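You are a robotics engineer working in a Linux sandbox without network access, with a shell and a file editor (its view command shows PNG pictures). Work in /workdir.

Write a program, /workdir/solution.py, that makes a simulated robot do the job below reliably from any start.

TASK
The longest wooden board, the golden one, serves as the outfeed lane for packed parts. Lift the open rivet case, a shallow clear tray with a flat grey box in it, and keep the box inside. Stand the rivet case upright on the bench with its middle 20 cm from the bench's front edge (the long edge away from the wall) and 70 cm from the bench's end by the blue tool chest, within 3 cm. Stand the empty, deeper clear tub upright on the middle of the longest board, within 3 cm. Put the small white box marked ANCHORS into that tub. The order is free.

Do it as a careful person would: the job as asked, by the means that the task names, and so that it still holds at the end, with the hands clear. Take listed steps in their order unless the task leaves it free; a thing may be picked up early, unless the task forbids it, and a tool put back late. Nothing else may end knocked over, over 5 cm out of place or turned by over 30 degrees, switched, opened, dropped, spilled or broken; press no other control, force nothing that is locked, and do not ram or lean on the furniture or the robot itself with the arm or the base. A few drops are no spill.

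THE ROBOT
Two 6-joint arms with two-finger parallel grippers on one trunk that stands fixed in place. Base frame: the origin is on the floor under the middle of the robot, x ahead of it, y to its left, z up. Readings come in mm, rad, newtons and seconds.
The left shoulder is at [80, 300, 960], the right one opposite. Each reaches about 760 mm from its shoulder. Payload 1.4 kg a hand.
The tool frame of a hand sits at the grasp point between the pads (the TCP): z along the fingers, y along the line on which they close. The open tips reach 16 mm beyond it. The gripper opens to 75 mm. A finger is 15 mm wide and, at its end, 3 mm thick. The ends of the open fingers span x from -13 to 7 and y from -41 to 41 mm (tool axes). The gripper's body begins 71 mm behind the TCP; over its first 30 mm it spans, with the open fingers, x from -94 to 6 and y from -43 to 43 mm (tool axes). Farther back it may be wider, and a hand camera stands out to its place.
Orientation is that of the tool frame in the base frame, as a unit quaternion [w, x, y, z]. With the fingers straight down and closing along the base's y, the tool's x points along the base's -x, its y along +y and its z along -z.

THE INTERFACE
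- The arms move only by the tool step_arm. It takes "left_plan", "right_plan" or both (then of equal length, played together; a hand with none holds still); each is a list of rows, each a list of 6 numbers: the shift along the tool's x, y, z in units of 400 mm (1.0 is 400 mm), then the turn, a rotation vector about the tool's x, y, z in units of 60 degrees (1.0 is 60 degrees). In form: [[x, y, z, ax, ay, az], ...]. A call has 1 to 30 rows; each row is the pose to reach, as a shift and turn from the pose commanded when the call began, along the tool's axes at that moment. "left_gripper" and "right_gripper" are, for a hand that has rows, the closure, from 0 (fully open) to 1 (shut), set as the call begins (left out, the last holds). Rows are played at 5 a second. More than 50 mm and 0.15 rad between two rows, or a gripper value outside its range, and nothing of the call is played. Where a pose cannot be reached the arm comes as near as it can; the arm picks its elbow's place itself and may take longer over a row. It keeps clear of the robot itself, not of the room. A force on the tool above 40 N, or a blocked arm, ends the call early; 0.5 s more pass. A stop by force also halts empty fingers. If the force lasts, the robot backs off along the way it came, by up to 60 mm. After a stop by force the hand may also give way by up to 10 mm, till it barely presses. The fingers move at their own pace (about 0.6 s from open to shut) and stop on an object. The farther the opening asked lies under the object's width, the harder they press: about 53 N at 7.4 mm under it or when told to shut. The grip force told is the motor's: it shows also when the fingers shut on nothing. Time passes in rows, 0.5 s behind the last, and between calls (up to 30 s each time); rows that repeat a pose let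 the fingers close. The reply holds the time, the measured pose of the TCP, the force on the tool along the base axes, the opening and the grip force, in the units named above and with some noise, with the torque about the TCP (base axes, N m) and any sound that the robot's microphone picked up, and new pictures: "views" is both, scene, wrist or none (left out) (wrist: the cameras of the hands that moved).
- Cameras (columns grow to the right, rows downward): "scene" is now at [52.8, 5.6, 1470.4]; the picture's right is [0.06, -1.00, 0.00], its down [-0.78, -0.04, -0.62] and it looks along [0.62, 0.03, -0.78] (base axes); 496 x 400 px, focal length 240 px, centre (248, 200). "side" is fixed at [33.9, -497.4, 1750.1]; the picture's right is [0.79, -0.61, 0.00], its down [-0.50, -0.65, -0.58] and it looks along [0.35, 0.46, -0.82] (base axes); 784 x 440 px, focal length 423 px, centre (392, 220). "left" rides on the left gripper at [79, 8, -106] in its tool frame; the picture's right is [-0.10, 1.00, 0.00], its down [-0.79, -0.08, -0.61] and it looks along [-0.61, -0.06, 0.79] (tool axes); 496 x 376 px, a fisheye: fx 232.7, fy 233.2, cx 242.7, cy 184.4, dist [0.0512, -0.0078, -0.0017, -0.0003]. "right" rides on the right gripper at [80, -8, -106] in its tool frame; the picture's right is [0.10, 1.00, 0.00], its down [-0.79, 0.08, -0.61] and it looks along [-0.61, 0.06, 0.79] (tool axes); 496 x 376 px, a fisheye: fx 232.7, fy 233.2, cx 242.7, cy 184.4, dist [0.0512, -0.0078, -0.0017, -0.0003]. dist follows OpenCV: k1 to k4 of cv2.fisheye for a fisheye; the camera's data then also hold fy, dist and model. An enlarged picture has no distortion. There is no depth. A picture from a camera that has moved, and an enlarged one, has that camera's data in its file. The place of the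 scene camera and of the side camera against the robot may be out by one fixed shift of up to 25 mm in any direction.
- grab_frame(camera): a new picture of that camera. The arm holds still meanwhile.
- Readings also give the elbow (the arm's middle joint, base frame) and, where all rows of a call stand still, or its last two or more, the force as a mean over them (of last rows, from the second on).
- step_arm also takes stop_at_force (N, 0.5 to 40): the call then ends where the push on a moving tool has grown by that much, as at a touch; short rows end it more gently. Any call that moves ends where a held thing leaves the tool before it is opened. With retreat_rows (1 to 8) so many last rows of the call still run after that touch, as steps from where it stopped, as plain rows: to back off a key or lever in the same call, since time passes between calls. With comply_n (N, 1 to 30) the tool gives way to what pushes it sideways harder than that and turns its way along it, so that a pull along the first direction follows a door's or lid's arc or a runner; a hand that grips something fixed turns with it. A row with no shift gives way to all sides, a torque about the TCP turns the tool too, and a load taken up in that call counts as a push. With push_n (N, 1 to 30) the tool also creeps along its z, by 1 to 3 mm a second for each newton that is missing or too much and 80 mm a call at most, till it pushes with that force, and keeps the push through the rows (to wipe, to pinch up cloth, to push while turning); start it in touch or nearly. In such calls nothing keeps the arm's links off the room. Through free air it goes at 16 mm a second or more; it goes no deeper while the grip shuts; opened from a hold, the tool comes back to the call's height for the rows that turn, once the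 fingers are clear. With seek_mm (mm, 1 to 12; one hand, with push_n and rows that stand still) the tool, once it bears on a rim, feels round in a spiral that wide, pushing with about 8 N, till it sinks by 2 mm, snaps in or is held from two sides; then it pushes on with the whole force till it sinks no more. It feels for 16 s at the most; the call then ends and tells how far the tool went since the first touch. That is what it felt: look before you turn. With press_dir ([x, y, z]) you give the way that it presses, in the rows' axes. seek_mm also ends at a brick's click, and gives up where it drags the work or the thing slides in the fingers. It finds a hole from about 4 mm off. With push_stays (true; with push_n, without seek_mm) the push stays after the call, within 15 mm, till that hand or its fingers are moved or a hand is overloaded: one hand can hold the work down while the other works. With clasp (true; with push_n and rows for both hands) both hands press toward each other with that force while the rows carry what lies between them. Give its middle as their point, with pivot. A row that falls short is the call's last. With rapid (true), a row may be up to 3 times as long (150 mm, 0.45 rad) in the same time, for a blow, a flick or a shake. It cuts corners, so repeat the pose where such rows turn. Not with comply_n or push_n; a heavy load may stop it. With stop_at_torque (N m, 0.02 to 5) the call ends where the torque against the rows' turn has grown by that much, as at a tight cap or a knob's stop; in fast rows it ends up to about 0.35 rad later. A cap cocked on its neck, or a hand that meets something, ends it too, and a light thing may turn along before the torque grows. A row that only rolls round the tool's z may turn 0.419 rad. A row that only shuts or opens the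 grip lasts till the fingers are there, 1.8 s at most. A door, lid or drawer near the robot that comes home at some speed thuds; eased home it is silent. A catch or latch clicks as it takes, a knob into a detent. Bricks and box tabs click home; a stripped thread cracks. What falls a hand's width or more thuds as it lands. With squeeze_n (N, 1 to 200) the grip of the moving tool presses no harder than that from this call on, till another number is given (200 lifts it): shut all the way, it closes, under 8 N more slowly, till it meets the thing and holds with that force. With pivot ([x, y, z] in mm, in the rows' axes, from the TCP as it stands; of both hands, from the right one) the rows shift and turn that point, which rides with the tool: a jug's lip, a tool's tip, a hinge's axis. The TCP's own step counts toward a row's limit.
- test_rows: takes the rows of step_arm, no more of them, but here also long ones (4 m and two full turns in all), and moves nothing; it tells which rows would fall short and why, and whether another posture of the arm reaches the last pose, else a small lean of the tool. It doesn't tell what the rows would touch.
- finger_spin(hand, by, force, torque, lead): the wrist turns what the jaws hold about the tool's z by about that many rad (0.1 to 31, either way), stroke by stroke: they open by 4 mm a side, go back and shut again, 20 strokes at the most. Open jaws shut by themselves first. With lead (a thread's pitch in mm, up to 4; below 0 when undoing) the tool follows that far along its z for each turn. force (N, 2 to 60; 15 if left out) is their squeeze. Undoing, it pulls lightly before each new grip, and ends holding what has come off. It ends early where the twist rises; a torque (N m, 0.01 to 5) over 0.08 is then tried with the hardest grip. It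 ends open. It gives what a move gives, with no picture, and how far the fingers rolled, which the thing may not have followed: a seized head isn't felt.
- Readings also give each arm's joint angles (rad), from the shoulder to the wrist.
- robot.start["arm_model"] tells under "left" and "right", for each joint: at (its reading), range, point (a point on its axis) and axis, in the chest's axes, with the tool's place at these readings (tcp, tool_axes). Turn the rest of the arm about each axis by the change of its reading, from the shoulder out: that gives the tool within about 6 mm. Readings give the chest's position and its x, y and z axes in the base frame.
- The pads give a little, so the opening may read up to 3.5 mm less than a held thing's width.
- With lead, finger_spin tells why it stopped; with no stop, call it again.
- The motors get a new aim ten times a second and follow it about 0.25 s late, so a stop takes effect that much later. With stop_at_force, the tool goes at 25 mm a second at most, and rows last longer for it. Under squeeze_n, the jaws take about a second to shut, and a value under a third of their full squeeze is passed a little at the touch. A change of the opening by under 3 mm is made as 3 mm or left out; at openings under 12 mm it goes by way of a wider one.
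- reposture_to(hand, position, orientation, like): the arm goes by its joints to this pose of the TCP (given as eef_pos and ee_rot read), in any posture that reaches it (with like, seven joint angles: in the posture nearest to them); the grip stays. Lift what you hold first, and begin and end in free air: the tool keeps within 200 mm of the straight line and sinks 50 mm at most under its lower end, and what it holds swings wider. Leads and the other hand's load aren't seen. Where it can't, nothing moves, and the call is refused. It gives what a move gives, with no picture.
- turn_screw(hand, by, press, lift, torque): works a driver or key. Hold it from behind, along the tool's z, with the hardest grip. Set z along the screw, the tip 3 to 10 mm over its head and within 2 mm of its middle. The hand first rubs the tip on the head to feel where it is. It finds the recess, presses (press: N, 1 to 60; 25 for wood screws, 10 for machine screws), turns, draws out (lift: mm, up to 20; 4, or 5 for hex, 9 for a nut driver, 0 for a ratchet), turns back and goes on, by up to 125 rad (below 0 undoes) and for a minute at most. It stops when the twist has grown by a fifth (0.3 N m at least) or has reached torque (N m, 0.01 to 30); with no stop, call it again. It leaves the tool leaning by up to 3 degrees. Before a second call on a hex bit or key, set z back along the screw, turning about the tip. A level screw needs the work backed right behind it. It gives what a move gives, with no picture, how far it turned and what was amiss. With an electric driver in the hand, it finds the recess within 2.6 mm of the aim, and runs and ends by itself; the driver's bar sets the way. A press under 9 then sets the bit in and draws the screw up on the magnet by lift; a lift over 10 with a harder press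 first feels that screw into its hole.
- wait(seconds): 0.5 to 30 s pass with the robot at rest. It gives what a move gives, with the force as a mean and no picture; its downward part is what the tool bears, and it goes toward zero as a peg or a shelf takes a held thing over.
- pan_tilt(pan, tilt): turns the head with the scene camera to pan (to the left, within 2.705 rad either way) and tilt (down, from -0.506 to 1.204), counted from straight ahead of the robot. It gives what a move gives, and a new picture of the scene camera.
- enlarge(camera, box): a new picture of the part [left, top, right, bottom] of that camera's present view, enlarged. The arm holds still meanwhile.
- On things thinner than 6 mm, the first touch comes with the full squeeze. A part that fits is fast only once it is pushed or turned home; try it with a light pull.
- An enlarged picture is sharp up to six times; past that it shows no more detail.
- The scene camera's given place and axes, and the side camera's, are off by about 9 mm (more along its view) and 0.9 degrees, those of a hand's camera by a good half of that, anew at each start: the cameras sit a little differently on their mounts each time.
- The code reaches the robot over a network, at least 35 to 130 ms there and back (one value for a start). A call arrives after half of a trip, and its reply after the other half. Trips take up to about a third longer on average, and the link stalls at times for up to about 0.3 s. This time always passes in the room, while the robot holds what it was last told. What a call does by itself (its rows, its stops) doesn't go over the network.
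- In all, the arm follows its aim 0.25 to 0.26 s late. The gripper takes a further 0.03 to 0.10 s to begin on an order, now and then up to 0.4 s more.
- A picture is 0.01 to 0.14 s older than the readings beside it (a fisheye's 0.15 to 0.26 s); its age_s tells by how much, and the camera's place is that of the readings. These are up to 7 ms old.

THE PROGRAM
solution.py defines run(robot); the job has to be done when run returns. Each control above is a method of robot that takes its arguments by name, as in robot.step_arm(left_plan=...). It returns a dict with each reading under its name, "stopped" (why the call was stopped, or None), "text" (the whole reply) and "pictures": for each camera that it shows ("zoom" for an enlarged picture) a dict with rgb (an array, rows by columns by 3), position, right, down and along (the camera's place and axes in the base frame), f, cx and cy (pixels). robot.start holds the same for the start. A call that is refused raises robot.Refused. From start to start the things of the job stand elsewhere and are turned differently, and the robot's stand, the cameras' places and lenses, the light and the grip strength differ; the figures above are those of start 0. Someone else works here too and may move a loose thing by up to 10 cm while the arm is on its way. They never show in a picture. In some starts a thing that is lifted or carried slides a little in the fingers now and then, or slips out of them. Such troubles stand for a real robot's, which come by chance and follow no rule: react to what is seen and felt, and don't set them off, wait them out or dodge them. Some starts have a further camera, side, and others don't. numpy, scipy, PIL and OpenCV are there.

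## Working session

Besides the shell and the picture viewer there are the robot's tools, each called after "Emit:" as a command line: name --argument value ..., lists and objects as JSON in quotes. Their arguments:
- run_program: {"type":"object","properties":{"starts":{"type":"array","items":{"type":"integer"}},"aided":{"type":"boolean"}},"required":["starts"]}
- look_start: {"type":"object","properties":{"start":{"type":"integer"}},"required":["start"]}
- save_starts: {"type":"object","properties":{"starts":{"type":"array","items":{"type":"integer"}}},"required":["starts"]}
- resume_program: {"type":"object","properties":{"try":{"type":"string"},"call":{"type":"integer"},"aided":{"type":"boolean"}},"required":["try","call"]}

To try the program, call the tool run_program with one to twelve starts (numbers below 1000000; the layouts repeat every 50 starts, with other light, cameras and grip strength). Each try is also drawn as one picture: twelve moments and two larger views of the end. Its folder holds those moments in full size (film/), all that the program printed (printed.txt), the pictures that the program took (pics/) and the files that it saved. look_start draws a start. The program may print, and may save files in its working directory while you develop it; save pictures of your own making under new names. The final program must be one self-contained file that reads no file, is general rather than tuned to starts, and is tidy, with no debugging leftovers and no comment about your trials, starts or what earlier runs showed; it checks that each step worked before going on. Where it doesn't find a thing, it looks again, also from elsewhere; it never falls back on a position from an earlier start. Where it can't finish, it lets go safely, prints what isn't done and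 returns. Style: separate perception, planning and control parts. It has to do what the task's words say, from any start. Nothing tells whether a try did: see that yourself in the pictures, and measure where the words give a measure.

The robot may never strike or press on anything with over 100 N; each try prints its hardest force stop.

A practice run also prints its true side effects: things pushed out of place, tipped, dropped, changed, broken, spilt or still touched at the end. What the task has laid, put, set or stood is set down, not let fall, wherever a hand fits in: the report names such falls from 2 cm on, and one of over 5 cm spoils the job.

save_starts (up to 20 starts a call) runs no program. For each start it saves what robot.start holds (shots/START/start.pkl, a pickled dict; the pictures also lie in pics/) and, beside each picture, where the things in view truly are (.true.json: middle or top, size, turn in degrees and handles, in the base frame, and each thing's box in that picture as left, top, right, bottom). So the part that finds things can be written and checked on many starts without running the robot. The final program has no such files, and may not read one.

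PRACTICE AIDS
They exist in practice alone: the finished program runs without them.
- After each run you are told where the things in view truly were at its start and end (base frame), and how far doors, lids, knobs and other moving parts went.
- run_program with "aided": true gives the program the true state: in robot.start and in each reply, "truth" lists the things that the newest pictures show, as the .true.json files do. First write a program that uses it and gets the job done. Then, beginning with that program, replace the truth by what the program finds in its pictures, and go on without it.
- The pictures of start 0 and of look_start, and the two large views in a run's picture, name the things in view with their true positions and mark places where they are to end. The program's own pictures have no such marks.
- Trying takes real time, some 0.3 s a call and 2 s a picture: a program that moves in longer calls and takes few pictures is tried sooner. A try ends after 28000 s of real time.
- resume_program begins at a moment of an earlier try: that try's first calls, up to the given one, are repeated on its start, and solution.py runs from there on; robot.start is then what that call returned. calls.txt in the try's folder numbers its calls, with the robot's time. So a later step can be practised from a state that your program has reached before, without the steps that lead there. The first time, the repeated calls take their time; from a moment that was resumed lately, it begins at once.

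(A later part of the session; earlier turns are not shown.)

```bash
cd /workdir && ls && cat build.sh && wc -l src/*.py exp/*.py
```

```text
build.sh
coll.py
dev.py
ed.py
exp
grid.py
ih.py
jl.py
kin.py
lay.py
lg.py
looks.pkl
lv.py
mont.py
old
pics
pm.py
rep.py
rp.py
runs
scans.pkl
shots
show_truth.py
sim_plan.py
simall.sh
solution.py
src
start0
t1.py
t10.py
t11.py
t12.py
t13.py
t14.py
t15.py
t16.py
t17.py
t18.py
t19.py
t2.py
t20.py
t21.py
t22.py
t23.py
t24.py
t25.py
t26.py
t27.py
t28.py
t29.py
t3.py
t30.py
t31.py
t32.py
t33.py
t4.py
t5.py
t6.py
t7.py
t8.py
t9.py
tilts.pkl
tl.py
view
cat src/*.py exp/rec.py > solution.py && python3 -c "import ast;ast.parse(open('solution.py').read())" && wc -l solution.py
   163 src/a_head.py
    90 src/b_view.py
   160 src/c_fit.py
    73 src/c_gbench.py
   128 src/d_locate.py
   195 src/d_things.py
    50 src/e_fingers.py
    73 src/h_kin.py
   367 src/i_plan.py
   225 src/m_control.py
   326 src/n_job.py
    98 exp/base.py
    35 exp/e2.py
    38 exp/e3.py
    17 exp/e_rim.py
    28 exp/e_thick.py
    30 exp/e_tilt.py
    33 exp/rec.py
  2129 total
```

```bash
cd /workdir && cat src/n_job.py
```

```text
@dataclass
class Hold:
    """A move under way: the hand's pose in the frame of what it holds, and for a printed box the first view of it."""
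    move: Move
    local: np.ndarray
    first_sight: tuple = None

    @property
    def thing(self):
        return Thing(self.move.thing.shape, self.move.arm.pose @ inverse(self.local))


class Job:
    """Looks, plans one move, makes it, and looks again, till all stands where it should."""
    PANS = (0.2, -0.1, 0.5, -0.5)
    WIDE, TIPS = [63, 0, 423, 240], [153, 120, 333, 220]
    STRETCH = 5
    MAX_MOVES = 18

    def __init__(self, robot):
        self.head = Head(robot)
        self.arms = [Arm(robot, side) for side in ("left", "right")]
        self.bench = self.speckles = self.planner = None
        self.things, self.alarms = {}, []

    # ---- getting to know the place

    def chart_bench(self, pan):
        """Finds the board and the bench's edges with the head turned this way; tells whether all of them showed."""
        board = spot_board(self.head.look(pan), 930)
        if board is None:
            return False
        view = self.head.scan([board[:3, 3] + [x, y, 0] for x in (-280, 110) for y in (-260, 260)], 1000)
        correction, fit = level_on_board(view, board)
        front = find_front_edge(replace(view, pose=correction @ view.pose), fit.pose)
        if front is None or fit.support < 0.4:
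            return False
        self.head.correct(correction)
        end = next(filter(None, (find_bench_end(self.head.look(other), front) for other in (pan, 0.7, -0.7))), None)
        if end is None:
            return False
        self.bench, self.pan = Bench(front, *end, Thing(BOARD, fit.pose)), pan
        area = self.area(0)
        self.speckles = SpeckleMap(self.bench.z, area.min(0)[:2], area.max(0)[:2])
        return True

    def area(self, spare):
        """The corners of the part of the bench on which the job is done."""
        inward = inverse(self.bench.front)
        board, goal = apply(inward, [self.bench.board.pose[:3, 3], self.bench.spot(CASE_FROM_FRONT, CASE_FROM_END)])[:, 1]
        sides = min(board - 330, goal - 240) - spare, max(board + 330, goal + 240) + spare
        return apply(self.bench.front, [[x, y, 0] for x in (-25, self.bench.strip + 50 + spare) for y in sides])

    def take_in(self, view):
        """Notes the missing things that a view shows; tells whether all are known now."""
        self.things = Finder(view, self.bench, self.things).find_all()
        return len(self.things) == 4

    def survey(self):
        """Finds the things anew; for missing ones it looks farther round with the head turned, and then from the hands."""
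        self.things = {}
        overview = self.head.look(self.pan)
        view = self.head.scan(self.area(0), 1000)
        self.bench.board.pose = refind_board(overview, view, self.bench.board.pose)
        complete = self.take_in(view)
        self.speckles.add(view, Backdrop.of(view, self.bench, self.things.values()))
        for pan in (self.pan - 0.5, self.pan + 0.5):
            if not complete:
                self.head.look(pan)
                complete = self.take_in(self.head.scan(self.area(200), 1000))
        for arm in self.arms:
            if not complete and arm.sightings:
                complete = self.tour(arm, self.take_in)
        NOTE('survey', things={k: (t.shape.height, t.pose) for k, t in self.things.items()}, board=self.bench.board.pose, front=self.bench.front, mount=self.head.mount)

    def tour(self, arm, is_enough):
        """Takes a hand to lookouts over bare bench, till it gets a view that is enough; tells whether it did."""
        stations = []
        for along in np.arange(-300, 301, 40):
            spot = apply(self.bench.front, [35, apply(inverse(self.bench.front), arm.kinematics.base)[1] + along, 120])
            poses = [hand_pose(spot, yaw_of(self.bench.front), tilt) for tilt in np.radians(np.arange(18, 44, 3))]
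            pose = next((pose for pose, room in zip(poses, arm.solve(poses)[1]) if room > 0.1), None)
            if pose is not None:
                ground = spot + lattice((0, -120, 0), (220, 120, 0), 20)
                stations.append((self.speckles.share_known(ground) - abs(along) / 3000, pose))
        enough = False
        with suppress(Trouble):
            for count, (_, pose) in enumerate(sorted(stations, key=lambda station: -station[0])[::2]):
                arm.swing(arm.solve([pose])[0][0]) if count else arm.come_to(pose, FULL_OPENING)
                if arm.mount is None:
                    arm.mount = camera_mount(arm.picture(self.TIPS), arm.opening)
                if arm.mount is not None:
                    view, _, located = self.look(arm)
                    enough = located and is_enough(view)
                if enough:
                    break
        arm.withdraw()
        return enough

    # ---- watching

    def with_held(self, held):
        """All things, with the one in the hand where it is now."""
        return list((Planner.after(self.things, held.shape.name, held.pose) if held else self.things).values())

    def look(self, arm, held=None):
        """A view from the hand and its backdrop; the hand's place is corrected by it if the bench shows."""
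        view = replace(without_hand(arm.picture(self.WIDE), arm.opening), pose=arm.pose @ arm.mount)
        things = self.with_held(held)
        pose = self.speckles.locate(view, Backdrop.of(view, self.bench, things), bool(arm.sightings))
        before = arm.pose
        if pose is not None:
            arm.learn(pose @ inverse(arm.mount))
            view = replace(view, pose=pose)
        NOTE('look', side=arm.side, mount=arm.mount, pose=view.pose, before=before, hand=arm.pose, opening=arm.opening, found=pose is not None, held=held and (held.shape.name, held.pose))
        TRACE('look', difference(arm.pose, before) * [1, 1, 1, 57, 57, 57])
        return view, Backdrop.of(view, self.bench, things), pose is not None

    def check_there(self, view, backdrop, thing):
        """Raises an alarm if the thing seems gone, but not twice for a place where a survey has found it again."""
        if has_left(view, backdrop, thing) and all(norm(thing.middle - place) > 6 for place in self.alarms):
            self.alarms.append(thing.middle)
            raise Trouble(f"the {thing.shape.name} has been moved")

    def check_unmoved(self, but=None):
        """Makes sure by the head camera that all is still where the last survey found it."""
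        view = self.head.look(self.pan)
        backdrop = Backdrop.of(view, self.bench, self.things.values())
        for thing in (self.bench.board, *self.things.values()):
            if thing is self.bench.board or not (but and thing.overlaps(but)):
                self.check_there(view, backdrop, thing)

    def sight(self, arm, thing, held=None):
        """The thing's pose as the hand camera sees it; where too little bench shows, the hand is placed by the thing."""
        view, backdrop, located = self.look(arm, held=held)
        others = [other for other in self.with_held(held) if not other.overlaps(thing)]
        lean = 0.03 * (located and thing.leans)
        freedom = [4, 4, 4 * (thing.leans or not located), lean, lean, 0.03]
        fit = fit_outline(clear_of(view, backdrop, others + [held] * bool(held)), backdrop.grey, thing.shape, thing.pose,
                          freedom, (12, 7, 3, 3))
        TRACE('sight', fit.support, fit.seen, difference(fit.pose, thing.pose) * [1, 1, 1, 57, 57, 57])
        NOTE('sight', name=thing.shape.name, prior=thing.pose, pose=fit.pose, support=fit.support, seen=fit.seen)
        pose = fit.pose if fit.support > 0.5 else thing.pose
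        self.check_there(view, backdrop, Thing(thing.shape, pose))
        if located:
            return pose
        arm.anchor(thing.pose @ inverse(pose) @ arm.pose)
        return thing.pose

    def check_hold(self, hold):
        """Makes sure that the thing is in the hand, and notes how it sits there now."""
        arm, shape = hold.move.arm, hold.move.thing.shape
        if not arm.squeezes or abs(arm.opening + 1 - hold.move.grasp.width) > 4:
            raise Trouble(f"the {arm.side} hand does not hold what it should")
        view, backdrop, _ = self.look(arm, held=hold.thing)
        to_tool = inverse(arm.pose)
        view, expected = replace(view, pose=arm.mount), Thing(shape, inverse(hold.local))
        if hold.first_sight:
            pose = follow_print(hold.first_sight[0], view, hold.first_sight[1])
        else:
            others = [Thing(other.shape, to_tool @ other.pose) for other in self.with_held(hold.thing)
                      if not other.overlaps(hold.thing)]
            pose = find_in_hand(view, backdrop, expected, others, -to_tool[:3, 2])
        TRACE('in hand', pose is not None and np.r_[arm.pose[:3, :3] @ difference(pose, expected.pose)[:3], difference(pose, expected.pose)[3:] * 57])
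        NOTE('inhand', name=shape.name, prior=expected.pose, pose=pose, hand=arm.pose)
        hold.local = hold.local if pose is None else inverse(pose)
        if shape.name == BOX.name and not hold.first_sight:
            hold.first_sight = view, Thing(shape, inverse(hold.local))

    # ---- handling

    def take(self, move):
        """Closes the hand on the thing."""
        arm, grasp, thing = move.arm, move.grasp, move.thing
        entry = raised(grasp.local, grasp.entry)
        arm.come_to(thing.pose @ entry @ Planner.HOVER, grasp.opening)
        self.check_unmoved()
        pose = self.sight(arm, thing)
        side_play = np.clip((grasp.opening - grasp.width) / 6 - 0.2, 0.6, 2.0)
        for _ in range(3):
            arm.glide(pose @ entry)
            self.check_unmoved()
            pose = self.sight(arm, Thing(thing.shape, pose))
            arm.settle(pose @ entry, (3, side_play, 5))
            TRACE('settled', arm.miss(pose @ entry))
            if arm.lower(pose @ grasp.local) < 6:
                arm.grip(0)
                TRACE('grip', arm.opening, arm.miss(pose @ grasp.local))
                NOTE('grip')
                local, across = inverse(pose) @ arm.pose, grasp.local[:3, 1]
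                return Hold(move, shifted(local, across * (across @ (grasp.local[:3, 3] - local[:3, 3]))))
        raise Trouble(f"the fingers do not get down round the {thing.shape.name}")

    def carry(self, hold):
        """Takes the thing to above its goal in short stretches, with a look after each."""
        move = hold.move
        self.check_hold(hold)
        move.arm.glide(move.path[0] @ hold.local, step=6)
        move.arm.settle(move.path[0] @ hold.local, (8, 8, 5))
        stops = [0, *range(len(move.path) - 1, 1, -self.STRETCH)[::-1], len(move.path) - 1]
        for start, end in zip(stops, stops[1:]):
            self.check_hold(hold)
            self.check_unmoved(but=move.thing)
            if end > start:
                move.arm.glide(*(pose @ hold.local for pose in move.path[start:end + 1]), step=20)

    def set_down(self, hold):
        arm, goal = hold.move.arm, hold.move.goal
        arm.settle(hold.move.path[-1] @ hold.local, (4, 4, 12))
        if arm.lower(raised(goal, -2) @ hold.local) > 24:
            raise Trouble(f"the {hold.thing.shape.name} does not go down at its place")

    def put_into(self, hold, holder):
        """Lowers the thing into a holder, opens a little, and feels that the rising fingers are free of both."""
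        arm, grasp = hold.move.arm, hold.move.grasp
        higher = 0
        for _ in range(4):
            seen = Thing(holder.shape, self.sight(arm, holder, hold.thing))
            motion = seen.pose @ inverse(holder.pose)
            above = motion @ hold.move.path[-1] @ hold.local
            arm.settle(above, (2, 1.5, 8))
            TRACE('settled', arm.miss(above))
            release = self.planner.release_pose(arm, seen, motion @ hold.move.goal, hold.local, grasp.release)
            if arm.lower(raised(release, higher)) < 8:
                arm.grip(grasp.release)
                NOTE('released')
                TRACE('released', arm.opening, hold.thing.pose[2, 3] - holder.pose[2, 3] - 4)
                arm.lift(20)
                arm.grip(grasp.width - 14)
                if not arm.squeezes:
                    return
                hold.first_sight, higher = None, higher + 4
            arm.glide(above, step=6)
            self.check_hold(hold)
        raise Trouble(f"the {hold.thing.shape.name} does not go into the {holder.shape.name}")

    def put_back(self, hold):
        arm, path = hold.move.arm, hold.move.path
        here = int(np.argmin([norm((pose - hold.thing.pose)[:2, 3]) for pose in path]))
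        arm.glide(*(pose @ hold.local for pose in path[here::-1]), step=15)
        arm.lower(hold.move.thing.pose @ hold.local)

    def let_go(self, arm, grasp):
        """Opens the hand if it holds something, and takes it up and away."""
        if arm.squeezes:
            arm.grip(max(grasp.release, arm.opening + 4))
        NOTE('released')
        arm.sag = np.zeros(6)
        with suppress(Trouble):
            arm.lift(grasp.entry)
        with suppress(Trouble):
            arm.glide(arm.pose @ Planner.HOVER, step=15)
        arm.withdraw()

    def make(self, move):
        hold = None
        holders = [other for other in self.things.values()
                   if other is not move.thing and other.shape.wall and other.spans(move.goal[:3, 3])]
        try:
            hold = self.take(move)
            self.carry(hold)
            self.put_into(hold, holders[0]) if holders else self.set_down(hold)
        except Trouble as trouble:
            print(f"While moving the {move.thing.shape.name}: {trouble}.")
            self.planner.failed.append((move.thing.shape.name, move.arm.side, move.thing.pose @ move.grasp.local))
            if hold and move.arm.squeezes:
                with suppress(Trouble):
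                    self.put_back(hold)
        self.let_go(move.arm, move.grasp)

    # ---- the whole job

    def left_to_do(self):
        """The names of the things that are not where they should be, in the order in which to see to them."""
        def stands_at(name, spot, within):
            thing = self.things.get(name)
            return thing is not None and norm(thing.pose[:3, 3] - spot) < within and not thing.leans

        def lies_in(name, holder):
            return name in self.things and holder in self.things and self.things[holder].holds(self.things[name])

        done = {RIVETS.name: lies_in(RIVETS.name, CASE.name),
                CASE.name: stands_at(CASE.name, self.bench.spot(CASE_FROM_FRONT, CASE_FROM_END), 22),
                TUB.name: stands_at(TUB.name, apply(self.bench.board.pose, [0, 0, BOARD.height]), 27),
                BOX.name: lies_in(BOX.name, TUB.name)}
        return [name for name, is_done in done.items() if not is_done]

    def next_move(self):
        left = self.left_to_do()
        ready = {RIVETS.name: CASE.name in self.things, BOX.name: TUB.name not in left}
        moves = (self.planner.next_move(self.things, name) for name in left if name in self.things and ready.get(name, True))
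        return next(filter(None, moves), None)

    def prepare(self):
        """Charts the bench, and learns how each hand camera sits and where each hand truly is."""
        for arm in self.arms:
            arm.rise()
            arm.stow()
        if not any(self.chart_bench(pan) for pan in self.PANS):
            raise Trouble("the golden board or the bench's edges are not in sight")
        self.survey()
        self.planner = Planner([arm for arm in self.arms if self.tour(arm, lambda view: True)], self.bench, self.speckles)

    def run(self):
        self.prepare()
        if len(self.things) < 4:
            self.survey()
        for _ in range(self.MAX_MOVES):
            move = self.next_move()
            if move is None:
                break
            SAY(move)
            self.make(move)
            self.survey()


def run(robot):
    job = Job(robot)
    try:
        job.run()
    except Trouble as trouble:
        print(f"Stopped: {trouble}.")
    left = job.left_to_do() if job.bench else [CASE.name, TUB.name, BOX.name]
    print("Not in place: " + ", ".join(left) + "." if left else "All is in place.")
```

```bash
cd /workdir && cat src/a_head.py src/b_view.py src/c_fit.py
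```

```text
import itertools
from contextlib import suppress
from dataclasses import dataclass, replace
from functools import cached_property

import cv2
import numpy as np
from scipy.ndimage import map_coordinates
from scipy.optimize import least_squares
from scipy.spatial.transform import Rotation

# ============================================================================
# Geometry (mm, rad; poses are 4 x 4 matrices)
# ============================================================================


def turn(vector):
    return cv2.Rodrigues(np.asarray(vector, float))[0]


def turn_vector(matrix):
    return Rotation.from_matrix(matrix[:3, :3]).as_rotvec()


def make_pose(rotation=None, position=(0, 0, 0)):
    pose = np.eye(4)
    if rotation is not None:
        pose[:3, :3] = rotation
    pose[:3, 3] = position
    return pose


def flat_pose(x, y, z, yaw):
    return make_pose(turn([0, 0, yaw]), (x, y, z))


def inverse(pose):
    return make_pose(pose[:3, :3].T, -pose[:3, :3].T @ pose[:3, 3])


def apply(pose, points):
    return np.asarray(points, float) @ pose[:3, :3].T + pose[:3, 3]


def shifted(pose, shift):
    return make_pose(pose[:3, :3], pose[:3, 3] + shift)


def raised(poses, height):
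    return make_pose(None, (0, 0, height)) @ np.asarray(poses)


def nudged(pose, step):
    """The pose shifted by step[:3] and turned about its own origin by step[3:]."""
    return make_pose(turn(step[3:]) @ pose[:3, :3], pose[:3, 3] + step[:3])


def difference(target, pose):
    """The step that nudges pose onto target."""
    return np.r_[target[:3, 3] - pose[:3, 3], turn_vector(target[:3, :3] @ pose[:3, :3].T)]


def straight(start, end, step, turn_step=0.07):
    """Poses from start (left out) to end."""
    change = difference(end, start)
    count = max(1, int(np.ceil(norm(change[:3]) / step)), int(np.ceil(norm(change[3:]) / turn_step)))
    return [nudged(start, change * (k + 1) / count) for k in range(count)]


def yaw_of(pose):
    return np.arctan2(pose[1, 0], pose[0, 0])


def norm(vector):
    return float(np.linalg.norm(vector))


def lattice(low, high, spacing):
    """Points that fill a box."""
    return np.array(list(itertools.product(*(np.linspace(a, b, int(np.ceil((b - a) / spacing)) + 1)
                                             for a, b in zip(low, high)))))


@dataclass(frozen=True)
class Shape:
    """An upright prism; its frame sits in the middle of its foot, x along its length."""
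    name: str
    length: float
    width: float
    height: float
    radius: float = 0.0
    wall: float = 0.0

    @property
    def half(self):
        return np.array([self.length, self.width]) / 2

    def outline(self):
        half = self.half - self.radius
        arc = np.linspace(0, np.pi / 2, 3) if self.radius else [0.0]
        return np.array([half * sign + self.radius * np.array([np.cos(k * np.pi / 2 + a), np.sin(k * np.pi / 2 + a)])
                         for k, sign in enumerate([(1, 1), (-1, 1), (-1, -1), (1, -1)]) for a in arc])

    def vertices(self):
        return np.array([[x, y, z] for z in (0, self.height) for x, y in self.outline()])


def skin_points(shape):
    points = lattice((*-shape.half, 0), (*shape.half, shape.height), 14)
    return points[(points[:, 2] == 0) | np.any(np.abs(points[:, :2]) == shape.half, 1)]


@dataclass(eq=False)
class Thing:
    shape: Shape
    pose: np.ndarray

    @property
    def vertices(self):
        return apply(self.pose, self.shape.vertices())

    @property
    def top(self):
        return np.split(self.vertices, 2)[1]

    @property
    def middle(self):
        return apply(self.pose, [0, 0, self.shape.height / 2])

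    @property
    def leans(self):
        return self.pose[2, 2] < 0.998

    def spans(self, points, margin=0.0):
        """Whether the points lie over the footprint."""
        return np.all(np.abs(apply(inverse(self.pose), points)[..., :2]) < self.shape.half + margin, -1)

    def overlaps(self, other):
        """Whether the middle of one lies over the other."""
        return bool(self.spans(other.middle) or other.spans(self.middle))

    def holds(self, other):
        """Whether the other lies on this one's floor."""
        return bool(self.spans(other.middle) and apply(inverse(self.pose), other.vertices)[:, 2].min() < self.shape.wall + 6)


BOARD = Shape("board", 300, 140, 18)
CASE = Shape("rivet case", 130, 70, 25, 4, 4)
RIVETS = Shape("box of rivets", 106, 46, 16)
TUB = Shape("tub", 90, 80, 52, 4, 4)
BOX = Shape("box of anchors", 66, 56, 40)
BOX_ON_A_SIDE = (Shape(BOX.name, 66, 40, 56), Shape(BOX.name, 56, 40, 66))
CASE_FROM_FRONT, CASE_FROM_END = 200.0, 700.0

FINGER_TIP = np.array([6.0, 1.65, 15.5])
FINGER_SECTIONS = ((16, -9, 2.5), (-14, -32, 6.5), (-35, -48, 15), (-71, -94, 30))
FULL_OPENING = 75.0


def finger_corners(opening):
    """Corners of the cross-sections of both fingers in the tool frame: finger, section, corner, axis."""
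    return np.array([[[[x, side * (opening / 2 + y), z] for x in (back, 7) for y in (0, thick)]
                      for z, back, thick in FINGER_SECTIONS] for side in (1, -1)], float)


# ============================================================================
# Perception
# ============================================================================


@dataclass
class View:
    """A pinhole picture and the pose of its camera (x right, y down, z along)."""
    rgb: np.ndarray
    pose: np.ndarray
    f: float
    centre: np.ndarray
    valid: np.ndarray

    @staticmethod
    def of(picture):
        axes = np.array([picture["right"], picture["down"], picture["along"]], float).T
        rgb = np.ascontiguousarray(picture["rgb"])
        return View(rgb, make_pose(Rotation.from_matrix(axes).as_matrix(), picture["position"]), picture["f"],
                    np.array([picture["cx"], picture["cy"]]) - 0.5, np.ones(rgb.shape[:2], np.uint8))

    @property
    def size(self):
        return self.rgb.shape[1::-1]

    @property
    def lens(self):
        return np.array([[self.f, 0, self.centre[0]], [0, self.f, self.centre[1]], [0, 0, 1]])

    def project(self, points):
        local = apply(inverse(self.pose), points)
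        return local[..., :2] / np.maximum(local[..., 2:], 1.0) * self.f + self.centre

    def rays(self, pixels):
        flat = (np.asarray(pixels, float) - self.centre) / self.f
        return np.concatenate([flat, np.ones_like(flat[..., :1])], -1) @ self.pose[:3, :3].T

    def on_plane(self, pixels, z):
        rays = self.rays(pixels)
        return self.pose[:3, 3] + rays * (z - self.pose[2, 3]) / np.minimum(rays[..., 2:], -1e-3)

    def ground(self, z):
        """Where every pixel's ray meets a level plane."""
        return self.on_plane(np.dstack(np.meshgrid(*map(np.arange, self.size))), z)


def sample(image, pixels):
    """A one-channel image at any array of pixels; 0 outside it."""
    return map_coordinates(image, np.moveaxis(pixels[..., ::-1], -1, 0), order=1)


def blur(image, sigma):
    return cv2.GaussianBlur(image, (0, 0), sigma)


def cover(view, points, grow=0):
    """The pixels inside the convex hull of the points, grown or shrunk by some pixels."""
    mask = np.zeros(view.valid.shape, np.uint8)
    local = apply(inverse(view.pose), np.reshape(points, (-1, 3)))
    ahead, behind = local[local[:, 2] > 5], local[local[:, 2] <= 5]
    if len(ahead):
        cuts = [a + (b - a) * (a[2] - 5) / (a[2] - b[2]) for a in ahead for b in behind]
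        pixels = view.project(apply(view.pose, np.vstack([ahead, *cuts])))
        cv2.fillConvexPoly(mask, cv2.convexHull(np.rint(pixels * 4).astype(np.int32)), 1, shift=2)
    if grow:
        disc = cv2.getStructuringElement(cv2.MORPH_ELLIPSE, (2 * abs(grow) + 1,) * 2)
        mask = cv2.dilate(mask, disc) if grow > 0 else cv2.erode(mask, disc)
    return mask > 0


def stitch(tiles):
    """One view from enlarged pictures that share their camera's place."""
    f = float(np.median([tile.f for tile in tiles]))
    whole = replace(tiles[0], f=f, centre=np.zeros(2))
    corners = np.vstack([whole.project(tile.pose[:3, 3] + 500 * tile.rays([(0, 0), tile.size])) for tile in tiles])
    whole.centre = -np.floor(corners.min(0))
    width, height = np.ceil(corners.max(0) + whole.centre).astype(int)
    total, weight = np.zeros((height, width, 3), np.float32), np.zeros((height, width), np.float32)
    for tile in tiles:
        warp = whole.lens @ whole.pose[:3, :3].T @ tile.pose[:3, :3] @ np.linalg.inv(tile.lens)
        inner = cv2.distanceTransform(np.pad(tile.valid[1:-1, 1:-1], 1), cv2.DIST_L2, 3)
        share = cv2.warpPerspective(inner ** 2, warp, (width, height))
        total += share[..., None] * cv2.warpPerspective(tile.rgb, warp, (width, height), flags=cv2.INTER_CUBIC,
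                                                        borderMode=cv2.BORDER_REPLICATE)
        weight += share
    whole.rgb = (total / np.maximum(weight, 1e-6)[..., None] + 0.5).astype(np.uint8)
    whole.valid = (weight > 0.5).astype(np.uint8)
    return whole


@dataclass
class Tones:
    """Colour ratios that hardly change with shade: wood is low in blue, white and clear things are not."""
    blue: np.ndarray
    green: np.ndarray
    light: np.ndarray

    @staticmethod
    def of(view, sigma=0.8):
        log = np.log(blur(view.rgb.astype(np.float32), sigma) + 6)
        return Tones(log[..., 2] - log[..., 1], log[..., 1] - log[..., 0], log[..., 1])


def silhouette(view, shape, pose, spacing):
    """Points on the shape's outline as the view sees it (in the shape's frame), and their outward normals."""
    vertices = shape.vertices()
    pixels = view.project(apply(pose, vertices))
    hull = cv2.convexHull(pixels.astype(np.float32), clockwise=False, returnPoints=False).ravel()
    points, normals = [np.zeros((0, 3))], [np.zeros((0, 2))]
    for i, j in zip(hull, np.roll(hull, -1)):
        along = pixels[j] - pixels[i]
        count = min(int(norm(along) / spacing), 80)
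        if count and norm(vertices[j] - vertices[i]) > 2 * shape.radius:
            share = (np.arange(count)[:, None] + 1.0) / (count + 1)
            points.append(vertices[i] + share * (vertices[j] - vertices[i]))
            normals.append(np.tile([along[1], -along[0]], (count, 1)) / norm(along))
    return np.vstack(points), np.vstack(normals)


def cross_sections(image, pixels, normals, offsets, smear=(-1.5, 0.0, 1.5)):
    """The image along each normal, averaged a little sideways."""
    tangents = normals[:, ::-1] * [1, -1]
    return np.mean([sample(image, (pixels + side * tangents)[:, None] + offsets[:, None] * normals[:, None])
                    for side in smear], 0)


def find_steps(field, valid, pixels, normals, reach, least):
    """How far out along each normal the field drops, and whether it does so clearly."""
    offsets = np.arange(-reach - 3, reach + 3.01, 0.5)
    profile = cross_sections(field, pixels, normals, offsets)
    seen = cross_sections(valid.astype(np.float32), pixels, normals, offsets) > 0.99
    drop = profile[:, :-8] + profile[:, 2:-6] - profile[:, 6:-2] - profile[:, 8:]
    drop = np.where(seen[:, :-8] & seen[:, 8:], drop / 2, 0)
    middle = offsets[4:-4]
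    rank = drop * (1 - 0.4 * (middle / reach) ** 2)
    best = np.clip(rank[:, 2:-2].argmax(1) + 2, 2, len(middle) - 3)
    rows = np.arange(len(pixels))
    left, peak, right = drop[rows, best - 2], drop[rows, best], drop[rows, best + 2]
    fine = np.clip(0.5 * (left - right) / np.minimum(left - 2 * peak + right, -1e-6), -1, 1)
    return middle[best] + fine, peak > least, seen[:, len(offsets) // 2 - 5:len(offsets) // 2 + 6].all(1)


@dataclass
class Fit:
    pose: np.ndarray
    support: float
    seen: float


ON_PLANE = np.array([30, 30, 0, 0, 0, 0.5])


def fit_outline(view, field, shape, pose, freedom, reaches=(10, 6, 3, 3), least=0.3, bloom=1.3):
    """Moves a shape till its outline lies on the field's edges.

    freedom is the doubt in each of the pose's six axes, bloom how far (pixels) all edges may show off their place."""
    free = np.flatnonzero(freedom)
    basis = np.eye(6)[free] * np.asarray(freedom, float)[free, None]
    origin, amounts = pose, np.zeros(len(free) + 1)
    support = share_seen = 0.0
    for reach in reaches:
        points, normals = silhouette(view, shape, pose, 4)
        if len(points) < 12:
            return Fit(pose, 0.0, 0.0)
        pixels = view.project(apply(pose, points))
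        offsets, clear, seen = find_steps(field, view.valid, pixels, normals, reach, least)
        clear &= seen
        if clear.sum() < 10:
            return Fit(pose, 0.0, float(seen.mean()))
        edges = (pixels + offsets[:, None] * normals)[clear]

        def misses(values):
            moved = view.project(apply(nudged(origin, values[1:] @ basis), points[clear]))
            return np.r_[((moved - edges) * normals[clear]).sum(1) + bloom * np.tanh(values[0]), values]

        result = least_squares(misses, amounts, loss="cauchy", f_scale=max(0.6, reach / 5), max_nfev=12)
        amounts, pose = result.x, nudged(origin, result.x[1:] @ basis)
        support = (np.abs(result.fun[:len(edges)]) < 1.5).sum() / max(seen.sum(), len(edges))
        share_seen = seen.mean()
    return Fit(pose, float(support), float(share_seen))


class Chart:
    """A view redrawn on a frame's xy plane: columns run along x, rows along y."""

    def __init__(self, view, frame, low, high, scale):
        xs, ys = np.meshgrid(np.arange(low[0], high[0], scale), np.arange(low[1], high[1], scale))
        self.points = apply(frame, np.dstack([xs, ys, np.zeros_like(xs)]))
        self.pixels = view.project(self.points).astype(np.float32)
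        self.valid = self.draw(view.valid.astype(np.float32)) > 0.99

    def draw(self, image):
        return cv2.remap(image, self.pixels, None, cv2.INTER_LINEAR, borderMode=cv2.BORDER_CONSTANT)


def spot_board(view, rough_z):
    """The pose of the long golden board, its height included, from its colour and size."""
    tones = Tones.of(view, 0.6)
    cell = 5
    chart = Chart(view, flat_pose(0, 0, rough_z, 0), (250, -650), (1000, 650), cell)
    blue, green = chart.draw(tones.blue), chart.draw(tones.green)
    wood = chart.valid & (blue < -0.12) & (green < -0.05)
    if wood.sum() < 2000:
        return None
    golden = np.clip((np.median(blue[wood]) - blue - 0.04) / 0.1, 0, 1) * (green > np.median(green[wood]) - 0.06)
    golden = (golden * chart.valid).astype(np.float32)
    best = (0.0, None, None, None)
    for yaw, scale in itertools.product(np.radians(np.arange(0, 180, 6)), (0.9, 1.0, 1.1)):
        kernel = np.zeros((2, 91, 91), np.uint8)
        for layer, rim in zip(kernel, (0, 40)):
            size = (np.array([BOARD.length, BOARD.width]) * scale + rim) / cell
            cv2.fillConvexPoly(layer, np.rint(cv2.boxPoints(((45, 45), size, np.degrees(yaw)))).astype(np.int32), 1)
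        inside, ring = kernel[0].astype(np.float32), (kernel[1] - kernel[0]).astype(np.float32)
        score = cv2.filter2D(golden, -1, inside / inside.sum() - ring / ring.sum(), borderType=cv2.BORDER_CONSTANT)
        _, value, _, (column, row) = cv2.minMaxLoc(score)
        if value > best[0]:
            best = (value, chart.points[row, column], yaw, scale)
    value, middle, yaw, scale = best
    if value < 0.3:
        return None
    eye = view.pose[:3, 3]
    pose = flat_pose(*(eye + (middle - eye) / scale - [0, 0, BOARD.height / 2]), yaw)
    fit = fit_outline(view, -tones.blue, BOARD, pose, [60, 60, 60, 0, 0, 0.3], (6, 4, 3, 2), 0.05, 0)
    return fit.pose if fit.support > 0.45 else None


def level_on_board(view, board):
    """The correction that makes the head camera see the board lie level, and the board's pose after it."""
    fit = fit_outline(view, -Tones.of(view).blue, BOARD, board, [60, 60, 60, 0.06, 0.06, 0.3], (16, 10, 5, 3, 3), 0.07, 0)
    lean = np.cross(fit.pose[:3, 2], [0, 0, 1])
    eye = view.pose[:3, 3]
    correction = make_pose(turn(lean), eye - turn(lean) @ eye)
    board = correction @ fit.pose
    return correction, replace(fit, pose=flat_pose(*board[:3, 3], yaw_of(board)))


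def refind_board(overview, view, last):
    """The board's pose in a sharp view: near where it was last, or else wherever the overview shows it."""
    def fit_from(pose):
        return fit_outline(view, -Tones.of(view).blue, BOARD, pose, ON_PLANE, (16, 10, 5, 3, 3), 0.07, 0)

    fit = fit_from(last)
    spotted = spot_board(overview, last[2, 3] + 10) if fit.support < 0.7 else None
    if spotted is not None:
        middle = overview.on_plane(overview.project(spotted[:3, 3]), last[2, 3])
        fit = max(fit, fit_from(flat_pose(*middle, yaw_of(spotted))), key=lambda each: each.support)
    TRACE('board', fit.support, difference(fit.pose, last))
    return fit.pose if fit.support > 0.45 else last
```

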